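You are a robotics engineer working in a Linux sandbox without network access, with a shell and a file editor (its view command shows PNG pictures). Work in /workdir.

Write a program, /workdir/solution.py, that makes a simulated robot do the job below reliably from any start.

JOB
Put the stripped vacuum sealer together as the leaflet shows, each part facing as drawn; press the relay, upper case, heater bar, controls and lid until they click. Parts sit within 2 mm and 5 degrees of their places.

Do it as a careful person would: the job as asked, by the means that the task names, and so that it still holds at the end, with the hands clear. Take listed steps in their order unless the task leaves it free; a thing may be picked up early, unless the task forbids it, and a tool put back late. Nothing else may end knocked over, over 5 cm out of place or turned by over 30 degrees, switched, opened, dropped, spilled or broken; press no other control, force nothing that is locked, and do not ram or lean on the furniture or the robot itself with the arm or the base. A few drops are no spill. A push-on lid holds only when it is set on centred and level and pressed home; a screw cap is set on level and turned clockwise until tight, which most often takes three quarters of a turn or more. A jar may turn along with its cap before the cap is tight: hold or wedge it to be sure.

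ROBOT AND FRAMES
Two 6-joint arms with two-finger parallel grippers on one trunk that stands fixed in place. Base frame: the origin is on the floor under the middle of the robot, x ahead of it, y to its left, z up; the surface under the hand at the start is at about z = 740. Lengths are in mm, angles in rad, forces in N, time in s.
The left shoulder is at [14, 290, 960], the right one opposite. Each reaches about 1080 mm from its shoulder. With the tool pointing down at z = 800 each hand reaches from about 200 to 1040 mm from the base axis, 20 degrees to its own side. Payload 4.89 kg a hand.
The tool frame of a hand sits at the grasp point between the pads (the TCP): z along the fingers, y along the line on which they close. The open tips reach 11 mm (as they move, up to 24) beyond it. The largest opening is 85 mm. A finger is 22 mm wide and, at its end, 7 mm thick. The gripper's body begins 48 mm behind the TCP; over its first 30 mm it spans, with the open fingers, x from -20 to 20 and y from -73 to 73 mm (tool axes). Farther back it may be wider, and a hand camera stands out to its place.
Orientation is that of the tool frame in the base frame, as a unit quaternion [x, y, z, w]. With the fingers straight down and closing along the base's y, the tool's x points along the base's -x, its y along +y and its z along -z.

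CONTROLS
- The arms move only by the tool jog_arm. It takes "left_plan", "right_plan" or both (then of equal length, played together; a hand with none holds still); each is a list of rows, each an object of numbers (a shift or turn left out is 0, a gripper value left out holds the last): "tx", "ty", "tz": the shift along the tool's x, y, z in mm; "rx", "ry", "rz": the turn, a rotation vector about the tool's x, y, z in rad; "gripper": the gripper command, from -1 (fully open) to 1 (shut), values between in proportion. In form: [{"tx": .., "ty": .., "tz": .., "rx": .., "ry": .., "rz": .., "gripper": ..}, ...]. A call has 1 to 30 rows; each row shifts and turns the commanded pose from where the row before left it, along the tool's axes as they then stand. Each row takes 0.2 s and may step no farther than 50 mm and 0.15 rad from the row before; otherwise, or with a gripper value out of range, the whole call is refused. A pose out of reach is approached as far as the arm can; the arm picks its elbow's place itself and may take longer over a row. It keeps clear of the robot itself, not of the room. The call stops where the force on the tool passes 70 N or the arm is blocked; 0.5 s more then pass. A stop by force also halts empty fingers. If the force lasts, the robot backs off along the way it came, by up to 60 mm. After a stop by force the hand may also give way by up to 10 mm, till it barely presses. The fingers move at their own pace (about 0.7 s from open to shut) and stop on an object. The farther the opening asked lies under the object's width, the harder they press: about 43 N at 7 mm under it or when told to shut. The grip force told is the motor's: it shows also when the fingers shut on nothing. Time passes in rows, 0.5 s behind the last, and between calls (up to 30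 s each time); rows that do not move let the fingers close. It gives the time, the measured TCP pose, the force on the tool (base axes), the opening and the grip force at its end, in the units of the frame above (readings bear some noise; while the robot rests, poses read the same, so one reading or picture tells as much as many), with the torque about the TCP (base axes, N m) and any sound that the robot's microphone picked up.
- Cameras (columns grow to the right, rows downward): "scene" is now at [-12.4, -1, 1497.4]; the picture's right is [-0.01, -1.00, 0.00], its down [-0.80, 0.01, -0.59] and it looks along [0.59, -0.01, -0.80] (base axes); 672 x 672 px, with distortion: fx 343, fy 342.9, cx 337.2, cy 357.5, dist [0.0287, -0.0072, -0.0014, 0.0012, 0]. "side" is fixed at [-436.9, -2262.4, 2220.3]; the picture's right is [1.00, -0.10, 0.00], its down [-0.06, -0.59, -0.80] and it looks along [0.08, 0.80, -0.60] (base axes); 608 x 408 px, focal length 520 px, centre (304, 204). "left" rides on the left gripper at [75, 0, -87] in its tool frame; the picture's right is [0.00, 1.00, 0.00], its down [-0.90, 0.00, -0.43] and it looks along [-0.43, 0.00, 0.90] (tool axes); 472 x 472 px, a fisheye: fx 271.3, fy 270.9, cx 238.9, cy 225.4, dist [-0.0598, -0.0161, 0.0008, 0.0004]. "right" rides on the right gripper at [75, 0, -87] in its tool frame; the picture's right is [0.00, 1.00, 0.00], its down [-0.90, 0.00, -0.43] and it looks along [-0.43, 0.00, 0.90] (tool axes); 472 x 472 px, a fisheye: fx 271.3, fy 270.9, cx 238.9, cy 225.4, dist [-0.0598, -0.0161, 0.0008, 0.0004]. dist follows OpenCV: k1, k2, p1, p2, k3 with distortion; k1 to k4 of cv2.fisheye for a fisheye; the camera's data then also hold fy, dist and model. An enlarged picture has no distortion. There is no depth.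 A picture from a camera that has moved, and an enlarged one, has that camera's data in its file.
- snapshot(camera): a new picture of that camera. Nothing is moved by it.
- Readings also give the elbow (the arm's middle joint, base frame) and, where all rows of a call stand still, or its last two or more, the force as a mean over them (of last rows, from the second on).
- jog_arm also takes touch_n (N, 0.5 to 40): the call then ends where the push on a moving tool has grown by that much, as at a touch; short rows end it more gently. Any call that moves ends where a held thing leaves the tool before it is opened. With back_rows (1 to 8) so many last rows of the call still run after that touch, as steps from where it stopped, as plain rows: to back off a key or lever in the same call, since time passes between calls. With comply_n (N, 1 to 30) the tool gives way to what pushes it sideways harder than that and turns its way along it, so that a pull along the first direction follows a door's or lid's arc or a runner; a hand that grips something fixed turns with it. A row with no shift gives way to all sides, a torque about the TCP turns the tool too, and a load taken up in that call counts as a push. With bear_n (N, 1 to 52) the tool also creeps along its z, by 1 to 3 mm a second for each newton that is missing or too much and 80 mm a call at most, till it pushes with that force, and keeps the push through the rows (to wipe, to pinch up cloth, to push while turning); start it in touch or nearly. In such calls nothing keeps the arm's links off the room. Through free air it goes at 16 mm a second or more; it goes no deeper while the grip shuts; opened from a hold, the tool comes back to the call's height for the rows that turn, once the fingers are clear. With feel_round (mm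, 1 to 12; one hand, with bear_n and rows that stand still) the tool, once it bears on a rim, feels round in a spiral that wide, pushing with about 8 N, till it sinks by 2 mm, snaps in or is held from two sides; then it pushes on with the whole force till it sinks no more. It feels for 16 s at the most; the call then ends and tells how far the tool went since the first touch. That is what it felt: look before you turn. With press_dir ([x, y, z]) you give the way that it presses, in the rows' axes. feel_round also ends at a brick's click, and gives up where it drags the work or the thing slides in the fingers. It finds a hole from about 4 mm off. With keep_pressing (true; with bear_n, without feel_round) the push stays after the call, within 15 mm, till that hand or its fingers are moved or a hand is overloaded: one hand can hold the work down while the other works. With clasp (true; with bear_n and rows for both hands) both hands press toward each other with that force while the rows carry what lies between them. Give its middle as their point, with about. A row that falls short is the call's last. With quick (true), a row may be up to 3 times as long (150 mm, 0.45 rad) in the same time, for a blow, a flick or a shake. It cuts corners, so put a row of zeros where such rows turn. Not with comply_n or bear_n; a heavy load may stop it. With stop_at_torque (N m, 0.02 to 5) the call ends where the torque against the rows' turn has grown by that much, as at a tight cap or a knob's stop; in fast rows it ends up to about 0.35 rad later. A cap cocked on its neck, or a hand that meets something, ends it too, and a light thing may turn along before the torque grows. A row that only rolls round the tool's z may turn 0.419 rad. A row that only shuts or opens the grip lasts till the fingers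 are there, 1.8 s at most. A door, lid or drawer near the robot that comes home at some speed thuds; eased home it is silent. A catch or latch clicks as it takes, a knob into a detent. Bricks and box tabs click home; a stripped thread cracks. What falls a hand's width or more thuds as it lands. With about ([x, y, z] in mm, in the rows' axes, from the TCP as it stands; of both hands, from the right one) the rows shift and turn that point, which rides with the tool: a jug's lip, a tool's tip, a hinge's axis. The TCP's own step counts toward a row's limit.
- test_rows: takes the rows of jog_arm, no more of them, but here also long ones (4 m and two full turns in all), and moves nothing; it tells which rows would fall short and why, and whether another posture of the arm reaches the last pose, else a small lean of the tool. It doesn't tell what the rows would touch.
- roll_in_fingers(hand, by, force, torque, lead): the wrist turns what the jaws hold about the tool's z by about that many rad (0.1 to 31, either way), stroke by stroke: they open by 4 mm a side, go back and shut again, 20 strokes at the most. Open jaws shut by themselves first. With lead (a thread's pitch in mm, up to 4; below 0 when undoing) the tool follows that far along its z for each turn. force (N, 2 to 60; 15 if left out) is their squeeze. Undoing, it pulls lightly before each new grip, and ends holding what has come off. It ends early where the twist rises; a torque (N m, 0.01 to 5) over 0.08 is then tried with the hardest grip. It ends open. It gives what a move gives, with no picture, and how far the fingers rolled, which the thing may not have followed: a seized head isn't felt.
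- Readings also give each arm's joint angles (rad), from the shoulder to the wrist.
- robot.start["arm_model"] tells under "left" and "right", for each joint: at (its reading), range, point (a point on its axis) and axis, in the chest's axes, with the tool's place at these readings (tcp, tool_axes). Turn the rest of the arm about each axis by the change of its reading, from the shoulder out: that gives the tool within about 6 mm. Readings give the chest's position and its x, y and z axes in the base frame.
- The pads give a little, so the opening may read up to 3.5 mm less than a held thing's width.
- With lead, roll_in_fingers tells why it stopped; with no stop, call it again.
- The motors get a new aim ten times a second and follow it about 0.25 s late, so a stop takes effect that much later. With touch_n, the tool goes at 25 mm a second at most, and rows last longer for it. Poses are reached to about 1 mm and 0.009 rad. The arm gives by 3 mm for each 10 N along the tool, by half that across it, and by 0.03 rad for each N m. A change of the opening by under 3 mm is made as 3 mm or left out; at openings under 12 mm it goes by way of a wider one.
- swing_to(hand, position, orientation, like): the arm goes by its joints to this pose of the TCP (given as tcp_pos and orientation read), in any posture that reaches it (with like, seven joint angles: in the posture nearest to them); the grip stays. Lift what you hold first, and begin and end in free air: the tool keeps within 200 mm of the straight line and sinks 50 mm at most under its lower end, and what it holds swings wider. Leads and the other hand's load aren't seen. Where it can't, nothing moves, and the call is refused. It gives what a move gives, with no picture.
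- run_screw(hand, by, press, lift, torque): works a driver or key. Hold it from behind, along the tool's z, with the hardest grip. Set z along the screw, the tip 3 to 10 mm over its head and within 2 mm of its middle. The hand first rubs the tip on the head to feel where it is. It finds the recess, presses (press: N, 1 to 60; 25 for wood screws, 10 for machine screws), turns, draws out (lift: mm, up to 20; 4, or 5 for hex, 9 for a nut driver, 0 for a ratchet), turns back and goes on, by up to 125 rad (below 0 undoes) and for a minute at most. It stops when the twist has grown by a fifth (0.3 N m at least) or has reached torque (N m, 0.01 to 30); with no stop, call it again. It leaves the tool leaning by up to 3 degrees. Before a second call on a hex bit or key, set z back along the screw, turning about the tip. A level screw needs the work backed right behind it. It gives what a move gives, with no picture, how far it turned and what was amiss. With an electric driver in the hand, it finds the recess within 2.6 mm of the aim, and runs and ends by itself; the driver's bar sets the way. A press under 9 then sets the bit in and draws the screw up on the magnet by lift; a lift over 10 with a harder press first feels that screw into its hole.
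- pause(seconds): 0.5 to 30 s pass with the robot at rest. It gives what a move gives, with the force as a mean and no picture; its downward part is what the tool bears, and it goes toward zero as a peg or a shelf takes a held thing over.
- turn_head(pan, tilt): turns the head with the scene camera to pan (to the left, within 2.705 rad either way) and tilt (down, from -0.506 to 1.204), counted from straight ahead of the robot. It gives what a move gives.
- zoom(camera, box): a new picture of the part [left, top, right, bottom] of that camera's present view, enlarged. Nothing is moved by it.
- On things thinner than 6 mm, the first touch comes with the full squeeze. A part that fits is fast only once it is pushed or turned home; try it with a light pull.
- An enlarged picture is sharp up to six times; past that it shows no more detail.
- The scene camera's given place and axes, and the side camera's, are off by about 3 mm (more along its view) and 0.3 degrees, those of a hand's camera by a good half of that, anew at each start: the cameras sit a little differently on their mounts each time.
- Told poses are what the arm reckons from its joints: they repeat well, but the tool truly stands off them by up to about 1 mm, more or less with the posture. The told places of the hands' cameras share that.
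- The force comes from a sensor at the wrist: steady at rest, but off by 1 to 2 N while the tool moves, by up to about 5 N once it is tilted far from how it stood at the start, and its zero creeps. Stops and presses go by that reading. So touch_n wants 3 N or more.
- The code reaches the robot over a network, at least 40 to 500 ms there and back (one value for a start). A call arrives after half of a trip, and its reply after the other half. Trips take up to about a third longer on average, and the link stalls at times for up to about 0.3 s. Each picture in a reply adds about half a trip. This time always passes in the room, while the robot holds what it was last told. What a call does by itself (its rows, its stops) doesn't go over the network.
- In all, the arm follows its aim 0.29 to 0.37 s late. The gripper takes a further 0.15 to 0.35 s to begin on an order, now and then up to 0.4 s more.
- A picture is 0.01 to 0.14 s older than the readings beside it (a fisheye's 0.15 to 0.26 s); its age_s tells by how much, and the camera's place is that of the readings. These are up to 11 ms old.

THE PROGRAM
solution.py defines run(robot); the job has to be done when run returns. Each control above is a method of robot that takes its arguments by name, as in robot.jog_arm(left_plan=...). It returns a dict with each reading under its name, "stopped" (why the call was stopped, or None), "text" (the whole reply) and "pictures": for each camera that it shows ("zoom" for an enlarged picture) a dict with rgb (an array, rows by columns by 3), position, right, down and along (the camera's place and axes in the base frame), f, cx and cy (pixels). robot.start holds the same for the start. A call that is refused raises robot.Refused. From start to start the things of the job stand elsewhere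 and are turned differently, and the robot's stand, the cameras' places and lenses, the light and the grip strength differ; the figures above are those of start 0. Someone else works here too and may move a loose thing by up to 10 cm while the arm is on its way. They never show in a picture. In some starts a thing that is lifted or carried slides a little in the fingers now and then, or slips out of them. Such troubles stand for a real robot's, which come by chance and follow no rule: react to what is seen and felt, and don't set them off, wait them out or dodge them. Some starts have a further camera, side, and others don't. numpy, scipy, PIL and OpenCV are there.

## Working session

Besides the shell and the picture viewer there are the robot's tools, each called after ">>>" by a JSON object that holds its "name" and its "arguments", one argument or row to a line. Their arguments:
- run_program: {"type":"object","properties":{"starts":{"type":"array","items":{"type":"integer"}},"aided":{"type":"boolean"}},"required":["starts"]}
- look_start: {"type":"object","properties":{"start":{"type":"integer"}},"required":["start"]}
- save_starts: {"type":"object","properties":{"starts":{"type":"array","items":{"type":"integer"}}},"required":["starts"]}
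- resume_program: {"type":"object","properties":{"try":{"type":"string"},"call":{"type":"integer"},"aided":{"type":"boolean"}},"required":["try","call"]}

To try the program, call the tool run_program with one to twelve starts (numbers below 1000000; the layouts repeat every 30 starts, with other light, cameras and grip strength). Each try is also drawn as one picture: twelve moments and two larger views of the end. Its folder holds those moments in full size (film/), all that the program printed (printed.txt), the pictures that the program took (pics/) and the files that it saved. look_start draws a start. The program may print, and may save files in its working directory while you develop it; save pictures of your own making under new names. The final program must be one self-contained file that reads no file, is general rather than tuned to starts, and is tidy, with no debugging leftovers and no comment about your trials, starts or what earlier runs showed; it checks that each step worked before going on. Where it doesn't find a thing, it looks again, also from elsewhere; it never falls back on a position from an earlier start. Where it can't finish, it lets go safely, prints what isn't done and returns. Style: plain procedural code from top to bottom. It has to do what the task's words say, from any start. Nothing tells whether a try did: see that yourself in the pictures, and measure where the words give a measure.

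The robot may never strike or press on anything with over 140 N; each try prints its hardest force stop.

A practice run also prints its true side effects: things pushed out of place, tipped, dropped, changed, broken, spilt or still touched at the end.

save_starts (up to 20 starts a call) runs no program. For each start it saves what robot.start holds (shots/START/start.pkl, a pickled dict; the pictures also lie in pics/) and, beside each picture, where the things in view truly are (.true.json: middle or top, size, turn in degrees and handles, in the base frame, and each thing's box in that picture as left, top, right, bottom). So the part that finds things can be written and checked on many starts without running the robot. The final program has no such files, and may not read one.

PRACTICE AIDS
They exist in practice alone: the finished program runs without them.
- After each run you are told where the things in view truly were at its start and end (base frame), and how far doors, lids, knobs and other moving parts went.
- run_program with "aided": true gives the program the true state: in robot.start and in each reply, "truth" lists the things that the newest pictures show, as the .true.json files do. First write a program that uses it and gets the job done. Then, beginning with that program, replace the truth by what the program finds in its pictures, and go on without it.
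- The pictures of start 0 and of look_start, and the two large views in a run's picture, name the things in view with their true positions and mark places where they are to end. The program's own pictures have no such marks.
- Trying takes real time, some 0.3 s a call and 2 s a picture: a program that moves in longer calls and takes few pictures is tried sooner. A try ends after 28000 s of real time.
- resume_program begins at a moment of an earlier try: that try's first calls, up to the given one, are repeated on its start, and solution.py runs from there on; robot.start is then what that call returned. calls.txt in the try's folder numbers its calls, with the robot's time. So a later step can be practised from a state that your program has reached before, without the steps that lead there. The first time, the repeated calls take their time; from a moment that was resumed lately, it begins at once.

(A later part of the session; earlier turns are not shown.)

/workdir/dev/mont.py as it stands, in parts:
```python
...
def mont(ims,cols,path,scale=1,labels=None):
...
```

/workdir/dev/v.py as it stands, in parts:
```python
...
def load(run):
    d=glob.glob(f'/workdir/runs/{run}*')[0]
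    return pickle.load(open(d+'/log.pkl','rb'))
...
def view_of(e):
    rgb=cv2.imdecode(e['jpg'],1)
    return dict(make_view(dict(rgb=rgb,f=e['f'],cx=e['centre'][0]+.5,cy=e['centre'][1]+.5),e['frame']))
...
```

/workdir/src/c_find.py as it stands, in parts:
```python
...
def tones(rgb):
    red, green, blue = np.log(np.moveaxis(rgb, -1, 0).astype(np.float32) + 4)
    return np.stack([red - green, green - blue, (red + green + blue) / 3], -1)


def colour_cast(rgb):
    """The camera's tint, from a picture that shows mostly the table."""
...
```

View /workdir/start0/pics/000_scene.png

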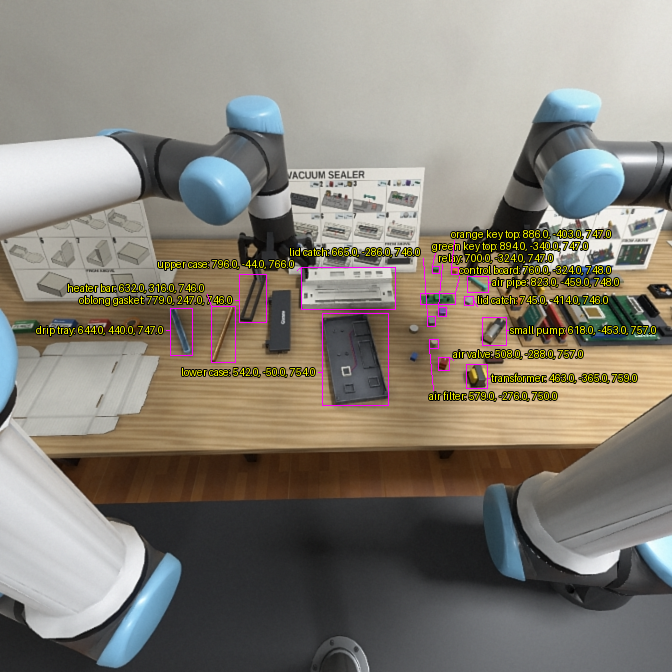

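```bash
cd /workdir && python3 dev/s.py 012; python3 dev/v.py 012_start0
```

```text
# 012_start0
 c91 c91 SURVEY
valve@18: s44 l58 l52 l52 s56 l74 t61 T C69 h63 h67 C43 >11.2 >-0.2 C40 i80 [z0.8 r0.1,0.6]
pump@39: s35 l65 l66 t65 T C67 h67 h69 C65 >10.8 >-0.5 C58 i68 [z0.1 r-0.4,0.5]
transformer@55: s36 l60 t62 T C66 h56 h57 C58 >10.5 >-0.6 C59 i62 [z0.8 r-0.1,-0.1]
pipe@71: s66 l88 t70 T C72 h72 h71 C67 >12.6 >0.1 C62 i87 [z-0.1 r-0.1,-0.1]
filter@87: s29 l81 t52 T C75 h66 h69 C44 >11.6 >-0.3 C43 i89 [z0.4 r-0.1,-0.2]
relay@103: Prt0 s62 l86 l69 Prt0 t83 T s74 l79 l59 t69 T C67 h60 h74 C75 >10.4 >-1.5 >-1.8 C65 i92 [z-0.8 r0.8,0.9] C69 i85 [z-1.0 r-0.1,1.6]
board@137: s47 l76 t78 T C63 h83 h85 C63 >12.9 >0.7 C57 i85 [z0.2 r-0.2,0.4]
upper case@153: s59 l80 l80 l79 t68 T C70 h83 h83 >12.4 >3.0 SNAP >1.7 C00 i84 [z0.8 r0.1,0.1]
tray@176: s89 l83 t78 T C74 h82 h84 C73 >12.7 >3.7 >3.7 h78 h84 C70 >12.6 >3.6 >2.8 h77 h83 C76 >12.1 >3.1 >3.0 h79 h83 C71 >11.8 >3.1 >3.0 !the tray did not go into its seat! s89 l78 t82 T C79 h81 h84 C71 >12.8 >1.8 >1.5 C70 i65 [z-2.0 r-0.2,-0.8]
heater@240: s64 l96 !the fingers missed the heater! Pls33 s64 l96 Pls33 t93 T C72 h90 h92 C70 >12.9 >2.4 SNAP >-0.2 C72 i91 [z-0.8 r-1.8,-0.7]
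gasket@271: s49 l71 t52 T C71 !the left hand was stopped on its way! s55 l67 t57 T C69 h48 h58 C70 >6.9 >-1.1 C70 i76 [z-2.1 r1.1,0.9]
knob@313: s43 l68 t60 T C79 h58 h60 C71 >15.4 >1.8 SNAP >-3.4 C70 i75 [z-1.3 r-0.4,-1.0]
catch@333: Prt1 s34 l55 l45 Prt1 t54 T s17 !the catch is not where it was seen! SURVEY no  catch s60 l77 l77 Prt1 s37 l62 l50 Prt18 !the right hand did not reach its aim! Prf40 s37 l72 l61 Prf40 t64 T Prt1 s39 l54 l41 Prt1 t52 T s34 l60 l55 t51 T C72 h56 h64 C66 >13.0 >1.1 SNAP >-1.4 C67 i63 [z0.5 r0.3,0.8]
catch@409: SURVEY s63 l78 s15 !the catch is not where it was seen! SURVEY s61 l77 l77 Plf46 s03 !the catch is not where it was seen! SURVEY no  catch SURVEY s60 l77 l77 Plf50 s08 !the catch is not where it was seen! SURVEY no  catch SURVEY no  catch SURVEY no  catch
end 711 s real, 508 calls, 164 views
# 012_start2
 c89 c93 SURVEY
valve@18: s44 l62 l54 l57 s57 l73 t55 T C57 h62 h67 C50 >11.4 >-0.3 C43 i79 [z1.4 r-0.0,-0.5]
pump@40: s36 l63 l60 l58 t65 T C60 h69 h70 C67 >12.2 >0.1 C64 i61 [z0.4 r0.3,0.3]
transformer@56: s35 l57 t50 T C59 h58 h60 C53 >11.5 >-0.7 C51 i61 [z0.2 r-1.2,-0.8]
pipe@73: s66 l80 t54 T C55 h57 h59 C64 >12.4 >-0.6 C59 i78 [z-0.4 r-0.2,0.2]
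filter@89: s79 l92 t65 T C62 h62 h68 C48 >9.6 >-0.8 C41 i81 [z0.2 r0.1,-0.3]
relay@106: Prt1 s69 l92 l58 Prt1 t76 T s87 l93 l50 t63 T C68 h80 h85 C74 >11.3 >1.4 SNAP >-0.2 C78 i84 [z-0.1 r-1.0,-1.2]
board@134: s57 l80 t80 T C53 h69 h70 C51 >13.0 >-0.6 C52 i79 [z0.0 r0.1,-0.1]
upper case@152: s65 l72 t64 T C56 h71 h73 >14.1 >2.7 SNAP >0.8 C00 i73 [z0.1 r0.5,0.2]
tray@175: s68 l80 t74 T C80 h77 h79 C76 >13.8 >-0.3 C73 i71 [z-1.9 r1.8,1.7]
heater@196: s55 l93 t90 T C73 h84 h85 C68 >12.3 >1.4 SNAP >-0.8 C71 i81 [z-1.3 r-0.1,-0.2]
gasket@218: s50 l74 t54 T C70 h50 h62 C69 >2.1 >-5.4 C73 i70 [z0.4 r0.3,2.1]
knob@239: s23 !the knob is not where it was seen! SURVEY no  knob SURVEY s64 l77 Prf54 s07 !the knob is not where it was seen! SURVEY s68 l77 Prf56 s07 !the knob is not where it was seen! SURVEY no  knob SURVEY no  knob SURVEY no  knob
end 533 s real, 323 calls, 108 views
0:calibrate: 1:calibrate: 2:calibrate: 3:calibrate: 4:survey: 5:locate:valve 6:locate:valve 7:locate:valve 8:locate:valve 9:locate:valve 10:take:valve 11:bring_over:valve 12:line_up:valve 13:inspect:valve 14:locate:pump 15:locate:pump 16:take:pump 17:bring_over:pump 18:line_up:pump 19:inspect:pump 20:locate:transformer 21:locate:transformer 22:take:transformer 23:bring_over:transformer 24:line_up:transformer 25:inspect:transformer 26:locate:pipe 27:locate:pipe 28:take:pipe 29:bring_over:pipe 30:line_up:pipe 31:inspect:pipe 32:locate:filter 33:locate:filter 34:take:filter 35:bring_over:filter 36:line_up:filter 37:inspect:filter 38:locate:relay 39:locate:relay 40:take:relay 41:locate:relay 42:locate:relay 43:take:relay 44:bring_over:relay 45:line_up:relay 46:inspect:relay 47:inspect:relay 48:locate:board 49:locate:board 50:take:board 51:bring_over:board 52:line_up:board 53:inspect:board 54:locate:upper case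 55:locate:upper case 56:locate:upper case 57:take:upper case 58:take:upper case 59:bring_over:upper case 60:line_up:upper case 61:line_up:upper case 62:inspect:upper case 63:inspect:upper case 64:locate:tray 65:locate:tray 66:locate:tray 67:take:tray 68:take:tray 69:bring_over:tray 70:line_up:tray 71:line_up:tray 72:line_up:tray 73:line_up:tray 74:line_up:tray 75:line_up:tray 76:line_up:tray 77:line_up:tray 78:locate:tray 79:locate:tray 80:locate:tray 81:take:tray 82:take:tray 83:bring_over:tray 84:line_up:tray 85:line_up:tray 86:inspect:tray 87:inspect:tray 88:locate:heater 89:locate:heater 90:locate:heater 91:locate:heater 92:locate:heater 93:locate:heater 94:take:heater 95:take:heater 96:bring_over:heater 97:line_up:heater 98:line_up:heater 99:inspect:heater 100:inspect:heater 101:locate:gasket 102:locate:gasket 103:locate:gasket 104:take:gasket 105:take:gasket 106:bring_over:gasket 107:locate:gasket 108:locate:gasket 109:locate:gasket 110:take:gasket 111:take:gasket 112:bring_over:gasket 113:line_up:gasket 114:line_up:gasket 115:inspect:gasket 116:inspect:gasket 117:locate:knob 118:locate:knob 119:take:knob 120:bring_over:knob 121:line_up:knob 122:inspect:knob 123:locate:catch 124:locate:catch 125:take:catch 126:locate:catch 127:survey:catch 128:locate:catch 129:locate:catch 130:locate:catch 131:locate:catch 132:locate:catch 133:locate:catch 134:locate:catch 135:take:catch 136:locate:catch 137:locate:catch 138:take:catch 139:locate:catch 140:locate:catch 141:take:catch 142:bring_over:catch 143:line_up:catch 144:inspect:catch 145:survey:catch 146:locate:catch 147:locate:catch 148:locate:catch 149:locate:catch 150:survey:catch 151:locate:catch 152:locate:catch 153:locate:catch 154:locate:catch 155:survey:catch 156:survey:catch 157:locate:catch 158:locate:catch 159:locate:catch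 160:locate:catch 161:survey:catch 162:survey:catch 163:survey:catch
```

```bash
cd /workdir && awk '/== relay/,/== board/' runs/012_start0/log.txt | cut -c1-220
```

```text
== relay (call 103, 155 s real)
  plan 0.1 right 20.0 34.0 turn
   #104 t213 r n13  -> [ 691.1 -319.6  817.5] y-7.2 t-35.5 F[1.2, -2.1, 0.1] w70.1/0 
     sightings v38 ['0.62', '0.51', '0.44', '0.42', '0.37', '0.25']
     best v39 locate relay m0.86 d[-0.1 0.0 0.0 | -0.0 0.0 0.0]
     best v39 locate relay m0.69 d[-1.4 0.2 0.0 | 0.0 0.0 -0.1]
  located relay [710.9 -326.2 747.5 | 90.0 -0.0 -97.8] [ 700.95 -324.83  747.55]
  plan 0.1 right 20.0 34.0 turn
   #107 t216 r n4  -> [ 686.7 -323.3  807.3] y-7.7 t-35.5 F[1.3, -2.0, 0.5] w34.1/0 
   #108 t219 r n11 {'touch_n': 8} -> [ 687.2 -323.2  767.2] y-7.7 t-35.5 F[1.3, -2.2, 0.5] w34.1/0 
   #109 t221 r n1  -> [ 687.2 -323.2  767.3] y-7.7 t-35.5 F[1.1, -2.4, 0.9] w20.1/38 
     best v40 take relay m0.83 d[1.1 0.4 0.0 | 0.0 0.0 0.1]
  held [-8.8 0.5 30.5 | -125.5 -0.1 -90.1] vs plan [-0.6 0.5 0.5 | -0.1 -0.0 -0.1]
   #111 t226 r n15  -> [ 639.9 -378.4  778.8] y-7.5 t54.5 F[0.5, 3.0, 0.8] w20.1/38 
   #112 t230 r n22 {'touch_n': 4} -> [ 639.9 -378.3  763.4] y-7.4 t54.5 F[1.3, 2.9, 2.6] w20.1/38 TOUCH 18 
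   #113 t232 r n1  -> [ 639.8 -378.3  763.4] y-7.5 t54.5 F[1.0, 2.8, 2.2] w33.5/0 
   #114 t233 r n2  -> [ 639.5 -378.2  808.5] y-7.5 t54.4 F[0.2, 3.4, 0.7] w33.5/0 
  plan 2.6 right 20 34 seat
   #115 t237 r n12  -> [ 620.6 -376.3  823.7] y-7.6 t0.0 F[0.6, -0.5, -0.6] w70.7/0 
     sightings v41 ['0.74', '0.41', '0.28', '0.25', '0.23', '0.22']
     best v42 locate relay m0.79 d[-0.1 -0.0 -0.0 | -0.0 -0.0 -0.1]
     best v42 locate relay m0.59 d[0.5 -0.1 0.0 | -0.0 -0.0 0.1]
  located relay [619.9 -375.6 739.4 | 0.0 -0.0 -98.0] [ 619.93 -375.63  749.35]
  plan 2.6 right 20 34 seat
   #118 t240 r n4  -> [ 619.4 -375.3  812.4] y-7.6 t0.0 F[0.7, -0.7, -0.1] w33.5/0 
   #119 t243 r n10 {'touch_n': 8} -> [ 620.5 -375.4  773.2] y-7.6 t0.0 F[0.2, -0.3, -0.6] w33.5/0 
   #120 t244 r n1  -> [ 620.4 -375.4  773.2] y-7.6 t0.0 F[0.3, -0.4, -0.4] w20.1/40 
     best v43 take relay m0.69 d[-0.2 0.3 -0.0 | -0.0 -0.0 0.7]
  held [0.6 0.2 33.8 | -180.0 0.0 -90.7] vs plan [0.6 0.2 0.7 | 0.0 -0.0 -0.7]
   #122 t249 r n15  -> [490.4 -32.1 835.8] y-82.9 t0.2 F[0.8, -0.7, -0.9] w20.1/39 
     best v44 refit_case built m0.67 d[-0.4 -0.3 -0.0 | -0.0 -0.0 -0.3]
   #124 t254 r n17 {'touch_n': 6} -> [492.1 -32.3 791.3] y-83.4 t0.1 F[0.1, 0.4, 0.1] w20.1/39 
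     best v45 refit_load relay m0.60 d[-0.1 -0.3 -0.3 | -0.1 -0.0 -0.0]
     best v45 refit_load relay m0.74 d[0.3 -0.7 -0.8 | -0.9 -0.2 -0.0]
     best v45 refit_case built m0.75 d[-0.1 -0.3 -0.0 | -0.0 -0.0 -0.1]
   #126 t256 r n1  -> [490.9 -32.6 791. ] y-83.8 t1.1 F[0.2, -0.3, -0.5] w20.1/40 
      to go 10.4 off [0.  0.4]
   #127 t260 r n22 {'touch_n': 10} -> [491.4 -32.  779.1] y-83.8 t1.1 F[0.0, 0.4, 1.0] w20.1/40 TOUCH 17 
      to go -1.5 off [-0.57 -0.13]
   #128 t264 r n22 {'touch_n': 34} -> [491.7 -31.7 778.8] y-83.8 t1.0 F[-0.4, -0.4, 0.8] w20.1/39 TOUCH 16 
      to go -1.8 off [-0.7  -0.31]
   #129 t266 r n1  -> [491.  -31.8 778.7] y-83.8 t1.0 F[0.8, 0.1, -0.5] w27.6/0 
   #130 t267 r n3  -> [491.3 -31.9 813.2] y-83.8 t1.0 F[0.5, -0.1, -0.5] w27.6/0 
     best v46 refit_case built m0.65 d[0.0 0.1 -0.0 | -0.0 -0.0 -0.1]
     best v46 inspect relay m0.92 d[0.2 0.4 -2.8 | -0.7 -1.0 -0.2]
  inspect 0.92 [-0.42 -0.23 -0.81] [ 0.81  0.94 -0.24]
   #132 t270 r n3  -> [491.1 -31.5 815.1] y-83.8 t-0.2 F[0.5, -0.2, -0.6] w0.0/34 
   #133 t271 r n1  -> [491.7 -31.5 800.1] y-83.8 t-0.2 F[1.0, -0.4, 0.1] w0.0/34 
   #134 t277 r n31 {'touch_n': 40} -> [492.  -31.3 789.7] y-83.8 t-0.2 F[-0.2, -0.3, 2.2] w0.0/33 TOUCH 28 
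   #135 t278 r n1  -> [491.3 -32.4 814.4] y-83.8 t-0.2 F[0.5, -0.2, -0.6] w0.0/35 
   #136 t280 r n1  -> [491.3 -32.  814.5] y-83.8 t-0.2 F[0.9, -0.6, -0.9] w70.7/0 
     best v47 refit_case built m0.69 d[0.1 -0.0 -0.0 | -0.0 -0.0 0.1]
     best v47 inspect relay m0.85 d[0.4 0.6 -3.0 | 0.3 -1.5 -0.3]
  inspect 0.85 [-0.7  -0.54 -1.02] [-0.12  1.55 -0.25]
== board (call 137, 192 s real)
```

```bash
cd /workdir && python3 dev/v.py 012_start0 39r,40r,42r,43r,45r,46r 3 1 && python3 -c "
from PIL import Image; print(Image.open('pics/m.png').size)"
```

```text
(1416, 944)
```

View /workdir/pics/m.png

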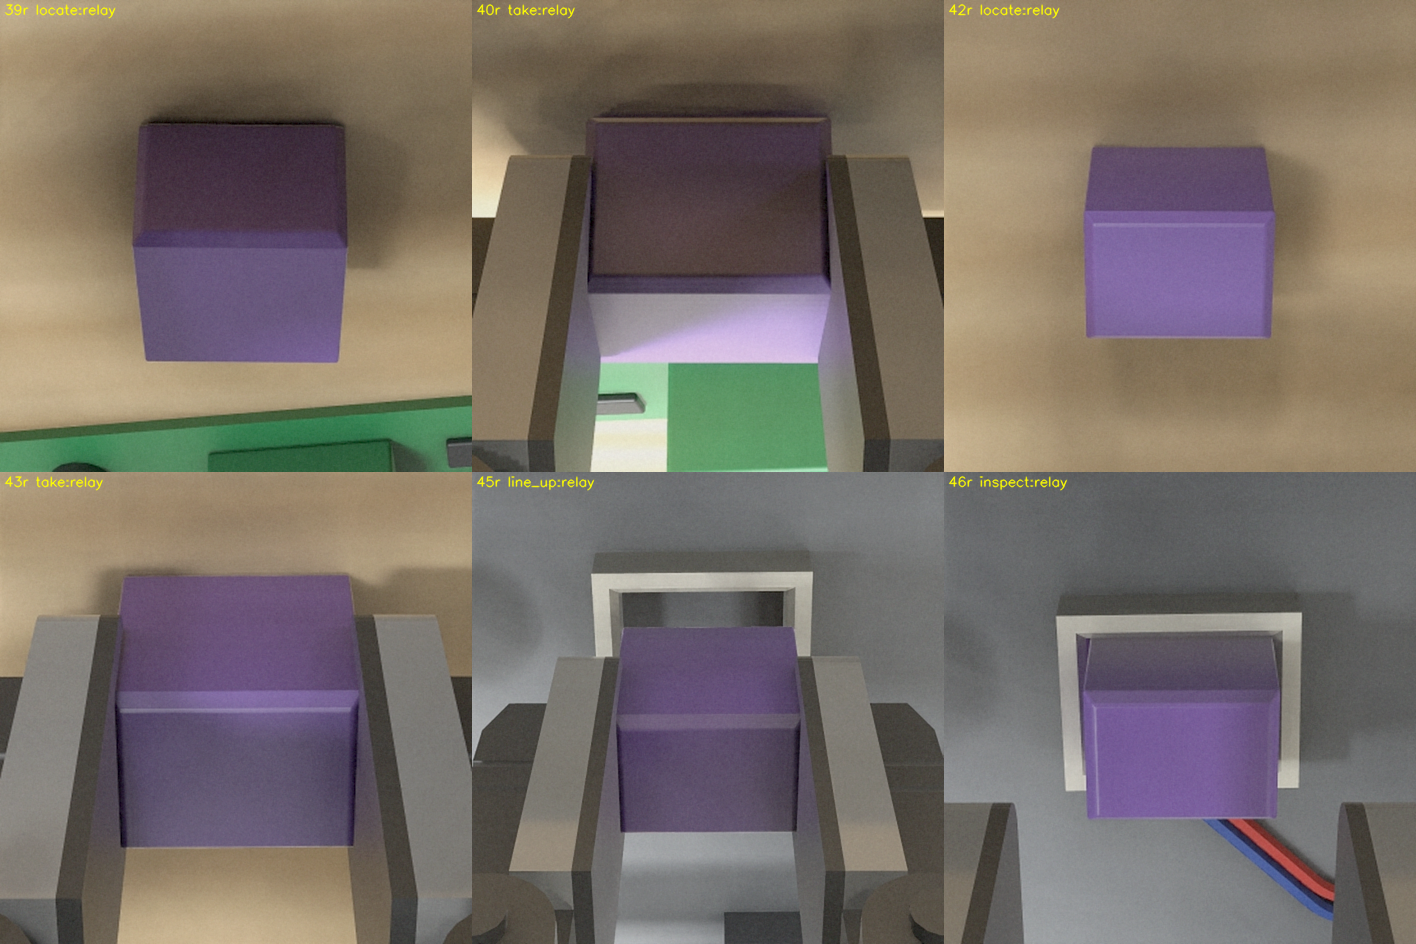

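```bash
cd /workdir && python3 dev/v.py 012_start0 124r,125r,126r,131r,134r,137r,138r,140r,144r 3 1 && cat dev/d3.py
```

```text
from v import *
def bevel(view, model, frame):
    ring = np.array(oblong(0, 0, *model['size'][:2] - 2.4, model['size'][2]))
    insets = np.arange(-0.7, 1.75, 0.1)
    marks = []
    for start, end in zip(ring, np.roll(ring, -1, 0)):
        points = start + np.linspace(0.12, 0.88, 60)[:, None, None] * (end - start) + insets[:, None] * np.cross(UP, unit(end - start))
        profile = sample(view['image'], project(view, carry(frame, points))).mean(0)
        slope = np.linalg.norm(profile[3:] - profile[:-3], axis=1)
        marks.append((slope[1:11].max()/profile.mean()*100,np.median(slope[12:])/profile.mean()*100,slope[1:11].argmax()))
    return marks
def test(v,k,F,lab,oth=()):
    m=MODELS[k]
    for flip in (0,1):
        G=F@nudge(np.eye(4),m['middle'],np.r_[0,0,0,2*flip*np.array(USUAL_TURN[k])])
        ray=unit(v['frame'][:3,3]-carry(G,m['middle']))
        if ray@G[:3,2]<0.1: continue
        G,q=fit([v],m,G,ON_TABLE,FINE,oth)
        print(lab,flip,'cos%.2f m%.2f'%(ray@G[:3,2],q),' '.join('%.1f/%.1f@%d'%x for x in bevel(v,m,G)))
        ims.append(draw(v,[])[60:412,60:412]);labs.append(lab)
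ims=[];labs=[]
for r in ('010','011_start0','011_start1'):
    for e in load(r)['views']:
        f=[x for x in e['fits'] if x[0] in USUAL_TURN and x[4] in('locate','take','<genexpr>')]
        if f and e['tag'].split(':')[0] in('locate','take'):
            f=max(f,key=lambda x:x[3]);test(view_of(e),f[0],f[2],r+' %d'%e['id'])
L=pickle.load(open('runs/005_start0/log.pkl','rb'))
T=[true_pose(t) for t in json.load(open('shots/0/pics/000_scene.true.json'))['things'] if t['name']=='lid catch']
for i,p in enumerate(L):
    if p['tag'].startswith('catch'):
        v=make_view(p,camera_frame(p));F=T[p['tag']=='catchB']
        F=fit([v],MODELS['catch'],F,ON_TABLE,(2,1.5)+FINE)[0]
        test(v,'catch',F,'005 %d'%i)
mont(ims,7,'pics/m.png',.75,labs)
```

View /workdir/pics/m.png

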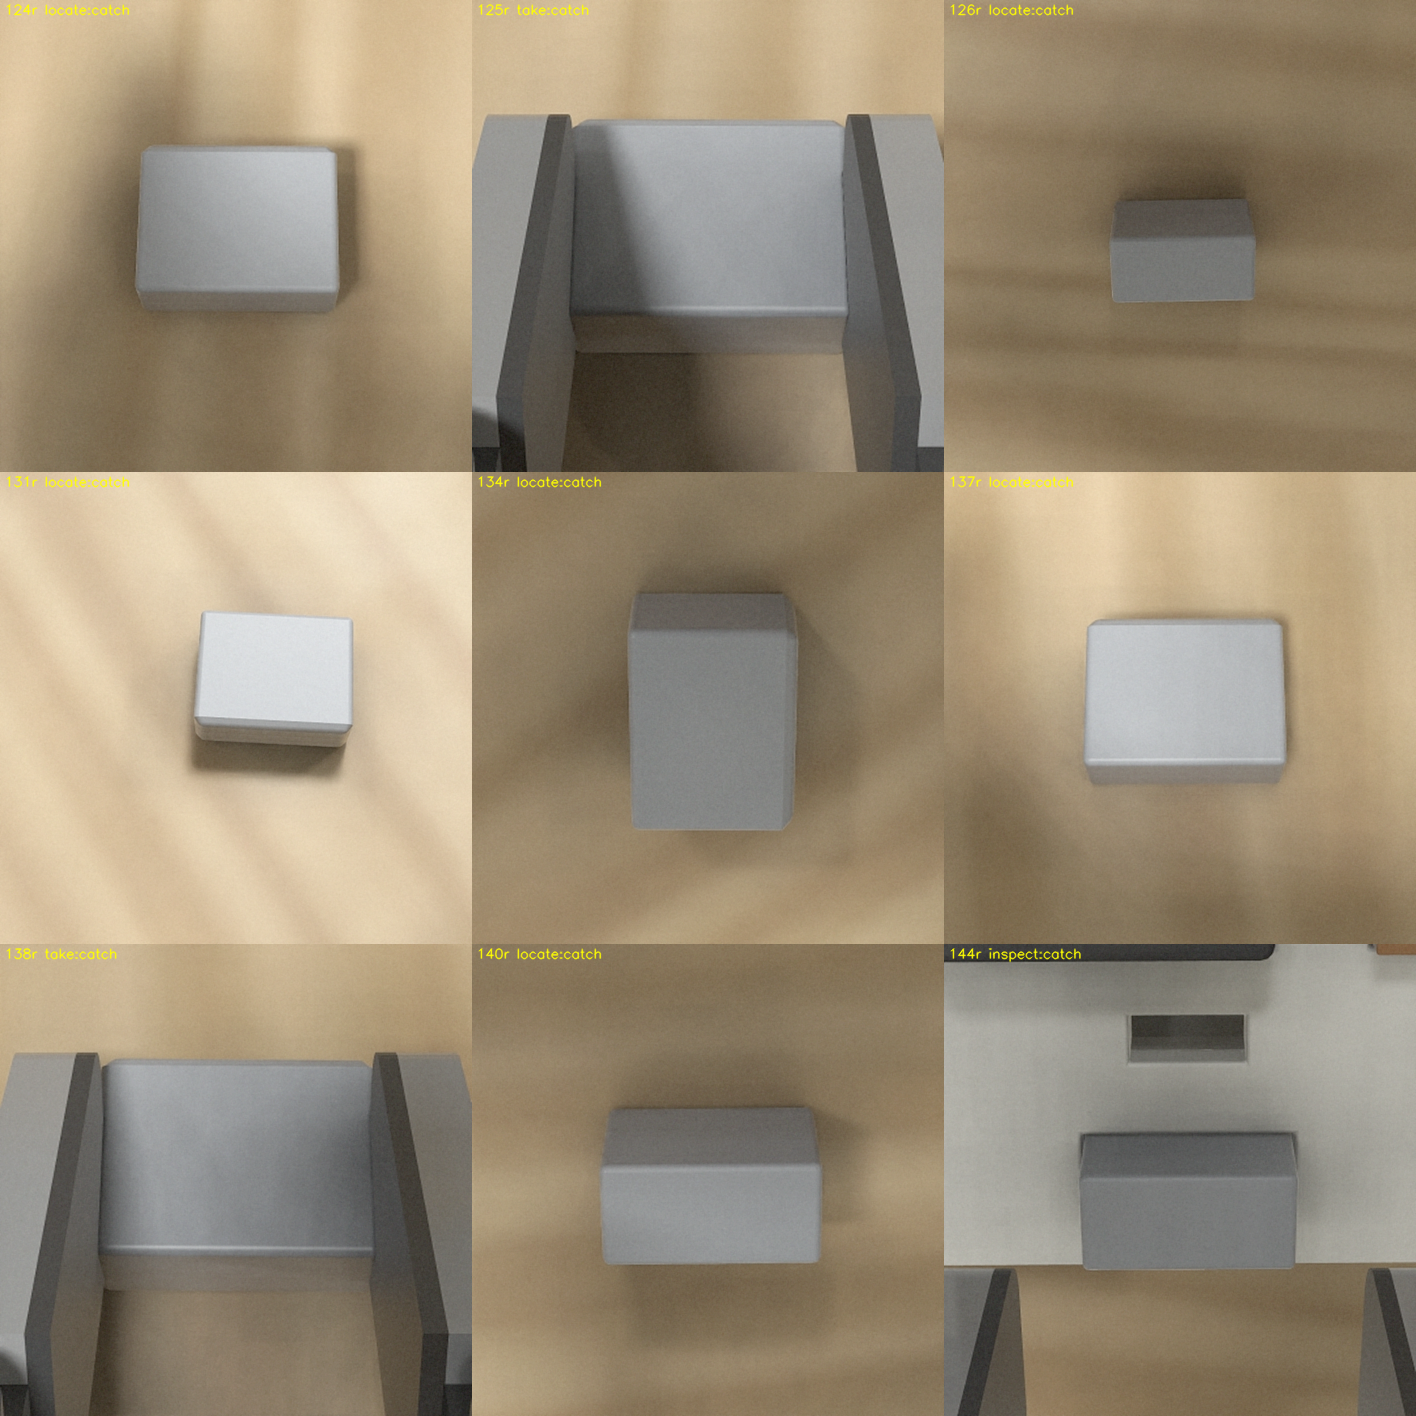

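```bash
cd /workdir && grep -n "sightings" runs/012_start0/log.txt | tail -12; grep calibrate runs/012_start*/log.txt | grep -v best; grep -n "sightings" runs/012_start2/log.txt | tail -5
cat > dev/f1.py <<'E'
from v import *
import re
def casts(run):
    c={}
    for l in open(glob.glob(f'/workdir/runs/{run}*')[0]+'/log.txt'):
        if l.startswith(' calibrate'): c[l.split()[1]]=np.array([float(x) for x in re.findall(r'-?\d+\.\d*',l.split(']')[1])])
    return c
ims=[];labs=[]
for run,ids in (('012_start0',[5,8,14,20,32,123,126,130,139,148]),('012_start2',[96,97,98,99])):
    V=load(run)['views'];C=casts(run)
    for i in ids:
        e=V[i]
        if not e['tag'].startswith('locate'): continue
        v=view_of(e);c=colour_cast(v['rgb']);t=tones(cv2.blur(v['rgb'],(9,9)))
        print(run,i,e['tag'],'cast',C[e['hand']],'local',c,'centre',t[236,236]-np.r_[c,np.median(t[...,2])])
        ims.append(v['rgb']);labs.append('%d %s'%(i,e['tag']))
mont(ims,5,'pics/m.png',.55,labs)
E
python3 dev/f1.py; python3 dev/v.py 012_start2 | tr ' ' '\n' | tail -16 | tr '\n' ' '
```

```text
499:     sightings v126 ['0.17', '0.10', '0.10']
508:     sightings v128 ['0.60', '0.60', '0.26', '0.26']
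515:     sightings v131 ['0.37', '0.36', '0.22', '0.22', '0.22', '0.17']
526:     sightings v133 ['0.37', '0.26', '0.19', '0.14', '0.11', '0.11']
542:     sightings v136 ['0.39', '0.35', '0.33', '0.25', '0.15']
558:     sightings v139 ['0.34', '0.19', '0.18', '0.11']
592:     sightings v146 ['0.63', '0.37', '0.27']
597:     sightings v149 ['0.15', '0.10', '0.09']
605:     sightings v151 ['0.61', '0.49', '0.34', '0.26']
612:     sightings v154 ['0.03', '0.03', '0.03', '0.03', '0.02', '0.01']
623:     sightings v157 ['0.60', '0.41', '0.34', '0.21']
630:     sightings v160 ['0.08', '0.08', '0.08', '0.08', '0.08', '0.05']
runs/012_start0/log.txt: calibrate left True [77.0 -0.7 -85.9 | -25.7 -0.0 90.0] [-0.03 -0.02]
runs/012_start0/log.txt: calibrate right True [74.8 0.1 -87.4 | -25.6 0.0 90.0] [-0.01 -0.02]
runs/012_start2/log.txt: calibrate left True [75.0 0.2 -89.0 | -25.6 -0.0 90.0] [0.05 0.07]
runs/012_start2/log.txt: calibrate right True [75.4 0.2 -89.6 | -25.3 0.0 90.0] [0.05 0.07]
349:     sightings v93 ['0.23']
359:     sightings v96 ['0.64', '0.38', '0.32', '0.22', '0.21']
366:     sightings v99 ['0.07', '0.06', '0.05', '0.05', '0.04', '0.04']
374:     sightings v101 ['0.68', '0.37', '0.32', '0.23']
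381:     sightings v104 ['0.07', '0.06', '0.06', '0.05', '0.04', '0.04']
012_start0 5 locate:valve cast [-0.01 -0.02] local [-0.02 -0.04] centre [ 0.16  0.29 -0.05]
012_start0 8 locate:valve cast [-0.01 -0.02] local [0.02 0.04] centre [ 0.84  0.07 -0.58]
012_start0 14 locate:pump cast [-0.01 -0.02] local [0.01 0.01] centre [ 0.01  0.05 -0.68]
012_start0 20 locate:transformer cast [-0.01 -0.02] local [0.   0.01] centre [-0.03 -0.   -0.27]
012_start0 32 locate:filter cast [-0.01 -0.02] local [0.03 0.06] centre [0.04 0.16 0.38]
012_start0 123 locate:catch cast [-0.01 -0.02] local [0.01 0.02] centre [-0.02 -0.04  0.03]
012_start0 126 locate:catch cast [-0.01 -0.02] local [0.03 0.06] centre [-0.    0.01 -0.23]
012_start0 130 locate:catch cast [-0.01 -0.02] local [-0.01 -0.02] centre [0.02 0.05 0.42]
012_start0 139 locate:catch cast [-0.01 -0.02] local [0.02 0.04] centre [-0.02 -0.03  0.13]
012_start0 148 locate:catch cast [-0.01 -0.02] local [-0.01 -0.02] centre [0.02 0.05 0.48]
012_start2 96 locate:knob cast [0.05 0.07] local [0.05 0.06] centre [0.14 0.2  0.07]
012_start2 97 locate:knob cast [0.05 0.07] local [0.05 0.06] centre [ 0.02  0.04 -0.39]
012_start2 98 locate:knob cast [0.05 0.07] local [0.05 0.06] centre [ 0.14  0.2  -0.  ]
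012_start2 99 locate:knob cast [0.05 0.07] local [0.07 0.1 ] centre [ 0.16  0.29 -0.41]
92:inspect:gasket 93:locate:knob 94:survey:knob 95:survey:knob 96:locate:knob 97:locate:knob 98:locate:knob 99:locate:knob 100:survey:knob 101:locate:knob 102:locate:knob 103:locate:knob 104:locate:knob 105:survey:knob 106:survey:knob 107:survey:knob 
```

View /workdir/pics/m.png

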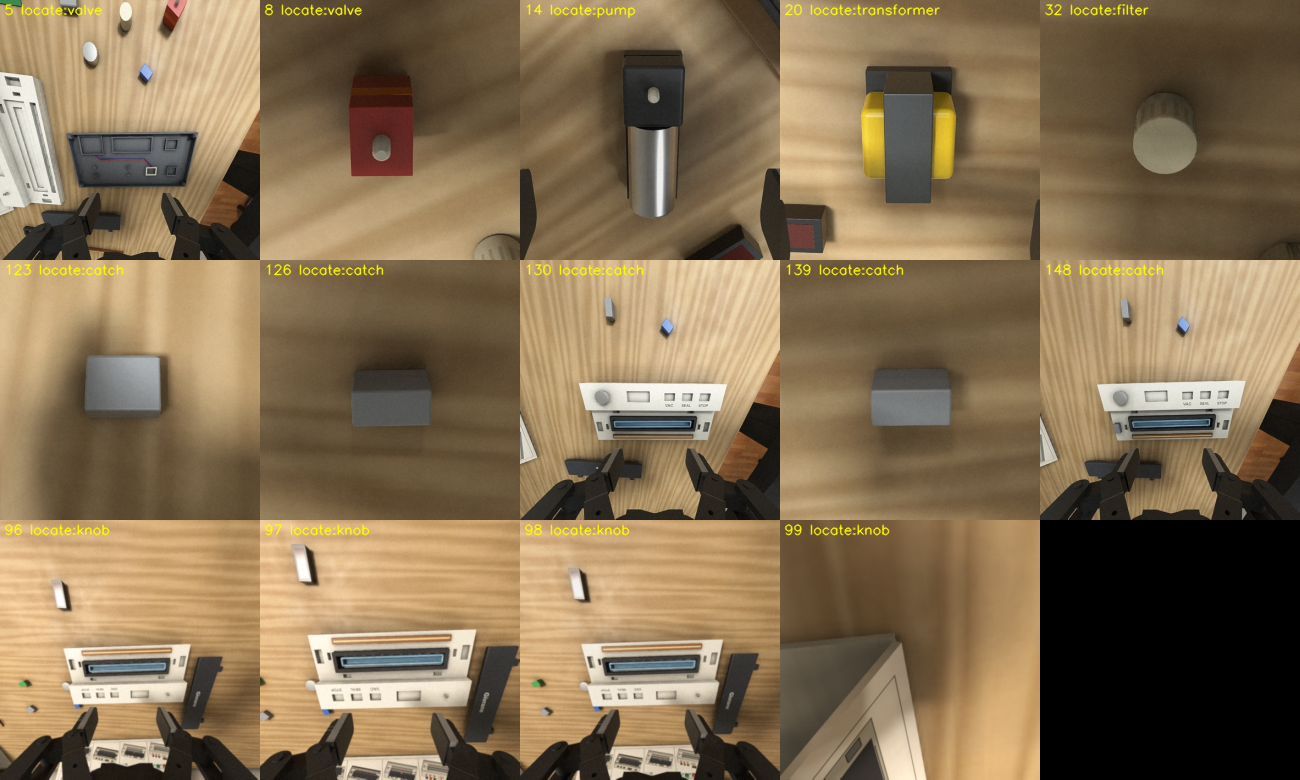

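```bash
cd /workdir && awk '/== tray/,/== heater/' runs/012_start0/log.txt | cut -c1-150 | sed -n '1,36p;70,100p'; python3 dev/v.py 012_start0 70r,71r,71,85r,86r,87r 3 1
```

```text
== tray (call 176, 250 s real)
  plan 3.5 left 16 30 seat
   #177 t367 r n19  -> [ 422.5 -661.5 1026.5] y0.3 t0.5 F[-0.2, 0.2, -0.3] w70.7/0 
   #178 t370 l n13  -> [641.2 442.9 870.6] y27.3 t-0.1 F[1.1, -0.9, -0.2] w70.4/0 
     sightings v64 ['0.89', '0.46', '0.35']
     best v65 locate tray m0.83 d[-0.2 -0.2 0.0 | 0.0 -0.0 0.0]
  located tray [644.0 440.3 739.7 | 0.0 -0.0 27.0] [644.05 440.34 746.69]
  plan 3.5 left 16 30 seat
   #182 t374 l n5  -> [644.2 440.3 811.6] y27.2 t-0.2 F[0.8, -0.4, -0.5] w30.4/0 
   #183 t377 l n11 {'touch_n': 8} -> [644.  440.3 770.9] y27.2 t-0.2 F[1.1, -0.2, -0.6] w30.4/0 
   #184 t379 l n1  -> [644.  440.3 770.9] y27.2 t-0.2 F[0.7, -0.7, -0.6] w16.1/35 
     best v67 take tray m0.78 d[-0.4 -0.2 -0.0 | 0.0 -0.0 -0.3]
  held [0.5 0.0 31.2 | 180.0 -0.2 -179.7] vs plan [0.4 0.0 -0.5 | 0.0 0.2 0.3]
   #187 t384 l n15  -> [541.4 -29.5 855.4] y7.5 t-0.1 F[1.1, -0.5, -0.3] w16.1/35 
     best v69 refit_case built m0.74 d[-0.4 0.6 0.0 | -0.0 0.0 0.0]
   #189 t388 l n15 {'touch_n': 6} -> [540.3 -28.6 817.9] y7.5 t-0.1 F[1.1, -0.3, 0.6] w16.1/35 
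     best v70 refit_load tray m0.82 d[0.0 -0.2 -0.3 | -0.0 -0.1 -0.0]
     best v70 refit_load tray m0.84 d[-0.2 -0.2 -1.6 | 0.1 -0.9 0.1]
     best v70 refit_case built m0.73 d[-0.3 -0.0 0.0 | -0.0 0.0 -0.0]
   #192 t391 l n1  -> [540.4 -28.6 817.9] y7.5 t-0.3 F[1.6, -0.6, 0.1] w16.1/35 
      to go 12.7 off [-0.36 -0.26]
   #193 t395 l n25 {'touch_n': 10} -> [540.6 -28.7 808.9] y7.5 t-0.3 F[1.2, -0.6, 0.3] w16.1/35 TOUCH 15 
      to go 3.7 off [-0.54 -0.13]
   #194 t399 l n28 {'touch_n': 34} -> [540.8 -28.9 808.9] y7.4 t-0.4 F[0.8, -0.2, 0.5] w16.1/35 TOUCH 18 
      to go 3.7 off [-0.81  0.72]
   #195 t401 l n5  -> [539.9 -28.  818. ] y7.3 t-0.3 F[1.1, -0.1, -0.6] w16.1/36 
     best v72 refit_load tray m0.78 d[0.0 -0.3 -0.3 | -0.0 -0.1 0.0]
     best v72 refit_load tray m0.84 d[-0.3 -0.2 -1.6 | 0.2 -1.2 0.2]
     best v72 refit_case built m0.70 d[-0.0 0.2 0.0 | -0.0 0.0 0.1]
   #198 t404 l n1  -> [540.1 -28.9 817.8] y7.5 t-0.5 F[0.9, 0.0, -0.9] w16.1/35 
      to go 12.6 off [-0.18  0.22]
   #199 t408 l n25 {'touch_n': 10} -> [540.4 -29.5 808.8] y7.3 t-0.3 F[1.4, -0.9, 1.3] w16.1/35 TOUCH 15 
      to go 3.6 off [-0.3   1.53]
   #200 t412 l n28 {'touch_n': 34} -> [540.4 -29.3 808. ] y7.5 t-0.4 F[1.1, -0.1, 0.9] w16.4/35 TOUCH 17 
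      to go 2.8 off [-0.41  1.03]
   #201 t414 l n5  -> [540.6 -29.  817.3] y7.3 t-0.5 F[0.9, 0.1, -0.8] w16.4/35 
   #224 t459 l n11 {'touch_n': 8} -> [422.5 298.8 771. ] y7.1 t-0.2 F[1.3, -1.1, -0.5] w30.1/0 
   #225 t461 l n1  -> [422.5 298.8 771. ] y7.1 t-0.2 F[1.4, -0.9, -0.3] w16.1/38 
     best v81 take tray m0.82 d[-0.4 -0.2 -0.0 | 0.0 -0.0 0.1]
  held [1.0 -0.2 31.3 | -180.0 -0.2 179.9] vs plan [0.9 -0.2 -0.5 | -0.0 0.2 -0.1]
   #228 t465 l n12  -> [539.1 -28.2 856.8] y7.1 t-0.2 F[1.5, -0.2, -0.2] w16.1/37 
     best v83 refit_case built m0.79 d[0.0 -0.5 0.0 | -0.0 0.0 -0.1]
   #230 t470 l n15 {'touch_n': 6} -> [541.  -29.2 818.5] y6.7 t-0.2 F[1.1, -1.1, -0.8] w16.1/37 
     best v84 refit_load tray m0.81 d[-0.1 0.2 -0.3 | 0.1 -0.1 0.0]
     best v84 refit_load tray m0.84 d[-0.3 0.0 -1.8 | 0.1 -0.7 0.0]
     best v84 refit_case built m0.71 d[0.1 0.5 0.0 | -0.0 0.0 0.1]
   #233 t472 l n1  -> [540.9 -28.3 818.1] y7.1 t-0.2 F[0.7, -1.5, -0.6] w16.1/37 
      to go 12.8 off [-0.2  -0.03]
   #234 t477 l n25 {'touch_n': 10} -> [542.1 -28.5 807.1] y7.2 t-1.0 F[0.8, -0.8, 1.7] w16.1/38 TOUCH 18 
      to go 1.8 off [-1.79  0.53]
   #235 t481 l n26 {'touch_n': 34} -> [542.1 -28.5 806.8] y7.2 t-0.9 F[1.1, -0.3, 1.7] w16.1/38 TOUCH 17 
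      to go 1.5 off [-1.72  0.72]
   #236 t483 l n1  -> [542.1 -28.7 806. ] y7.1 t-0.5 F[0.6, -0.5, -1.0] w23.9/0 
   #237 t484 l n3  -> [541.3 -28.  841.4] y7.1 t-0.5 F[1.5, -0.7, -0.6] w23.9/0 
   #238 t486 l n4  -> [534.2  32.1 850.9] y7.1 t-0.7 F[1.0, -0.7, 0.5] w23.9/0 
     best v86 refit_case built m0.70 d[0.1 -0.0 0.0 | -0.0 -0.0 -0.2]
     best v86 inspect tray m0.65 d[0.1 0.5 -4.0 | -0.1 -0.9 -0.1]
  inspect 0.65 [ 0.23  0.49 -1.99] [-0.23 -0.84 -0.09]
== heater (call 240, 325 s real)
```

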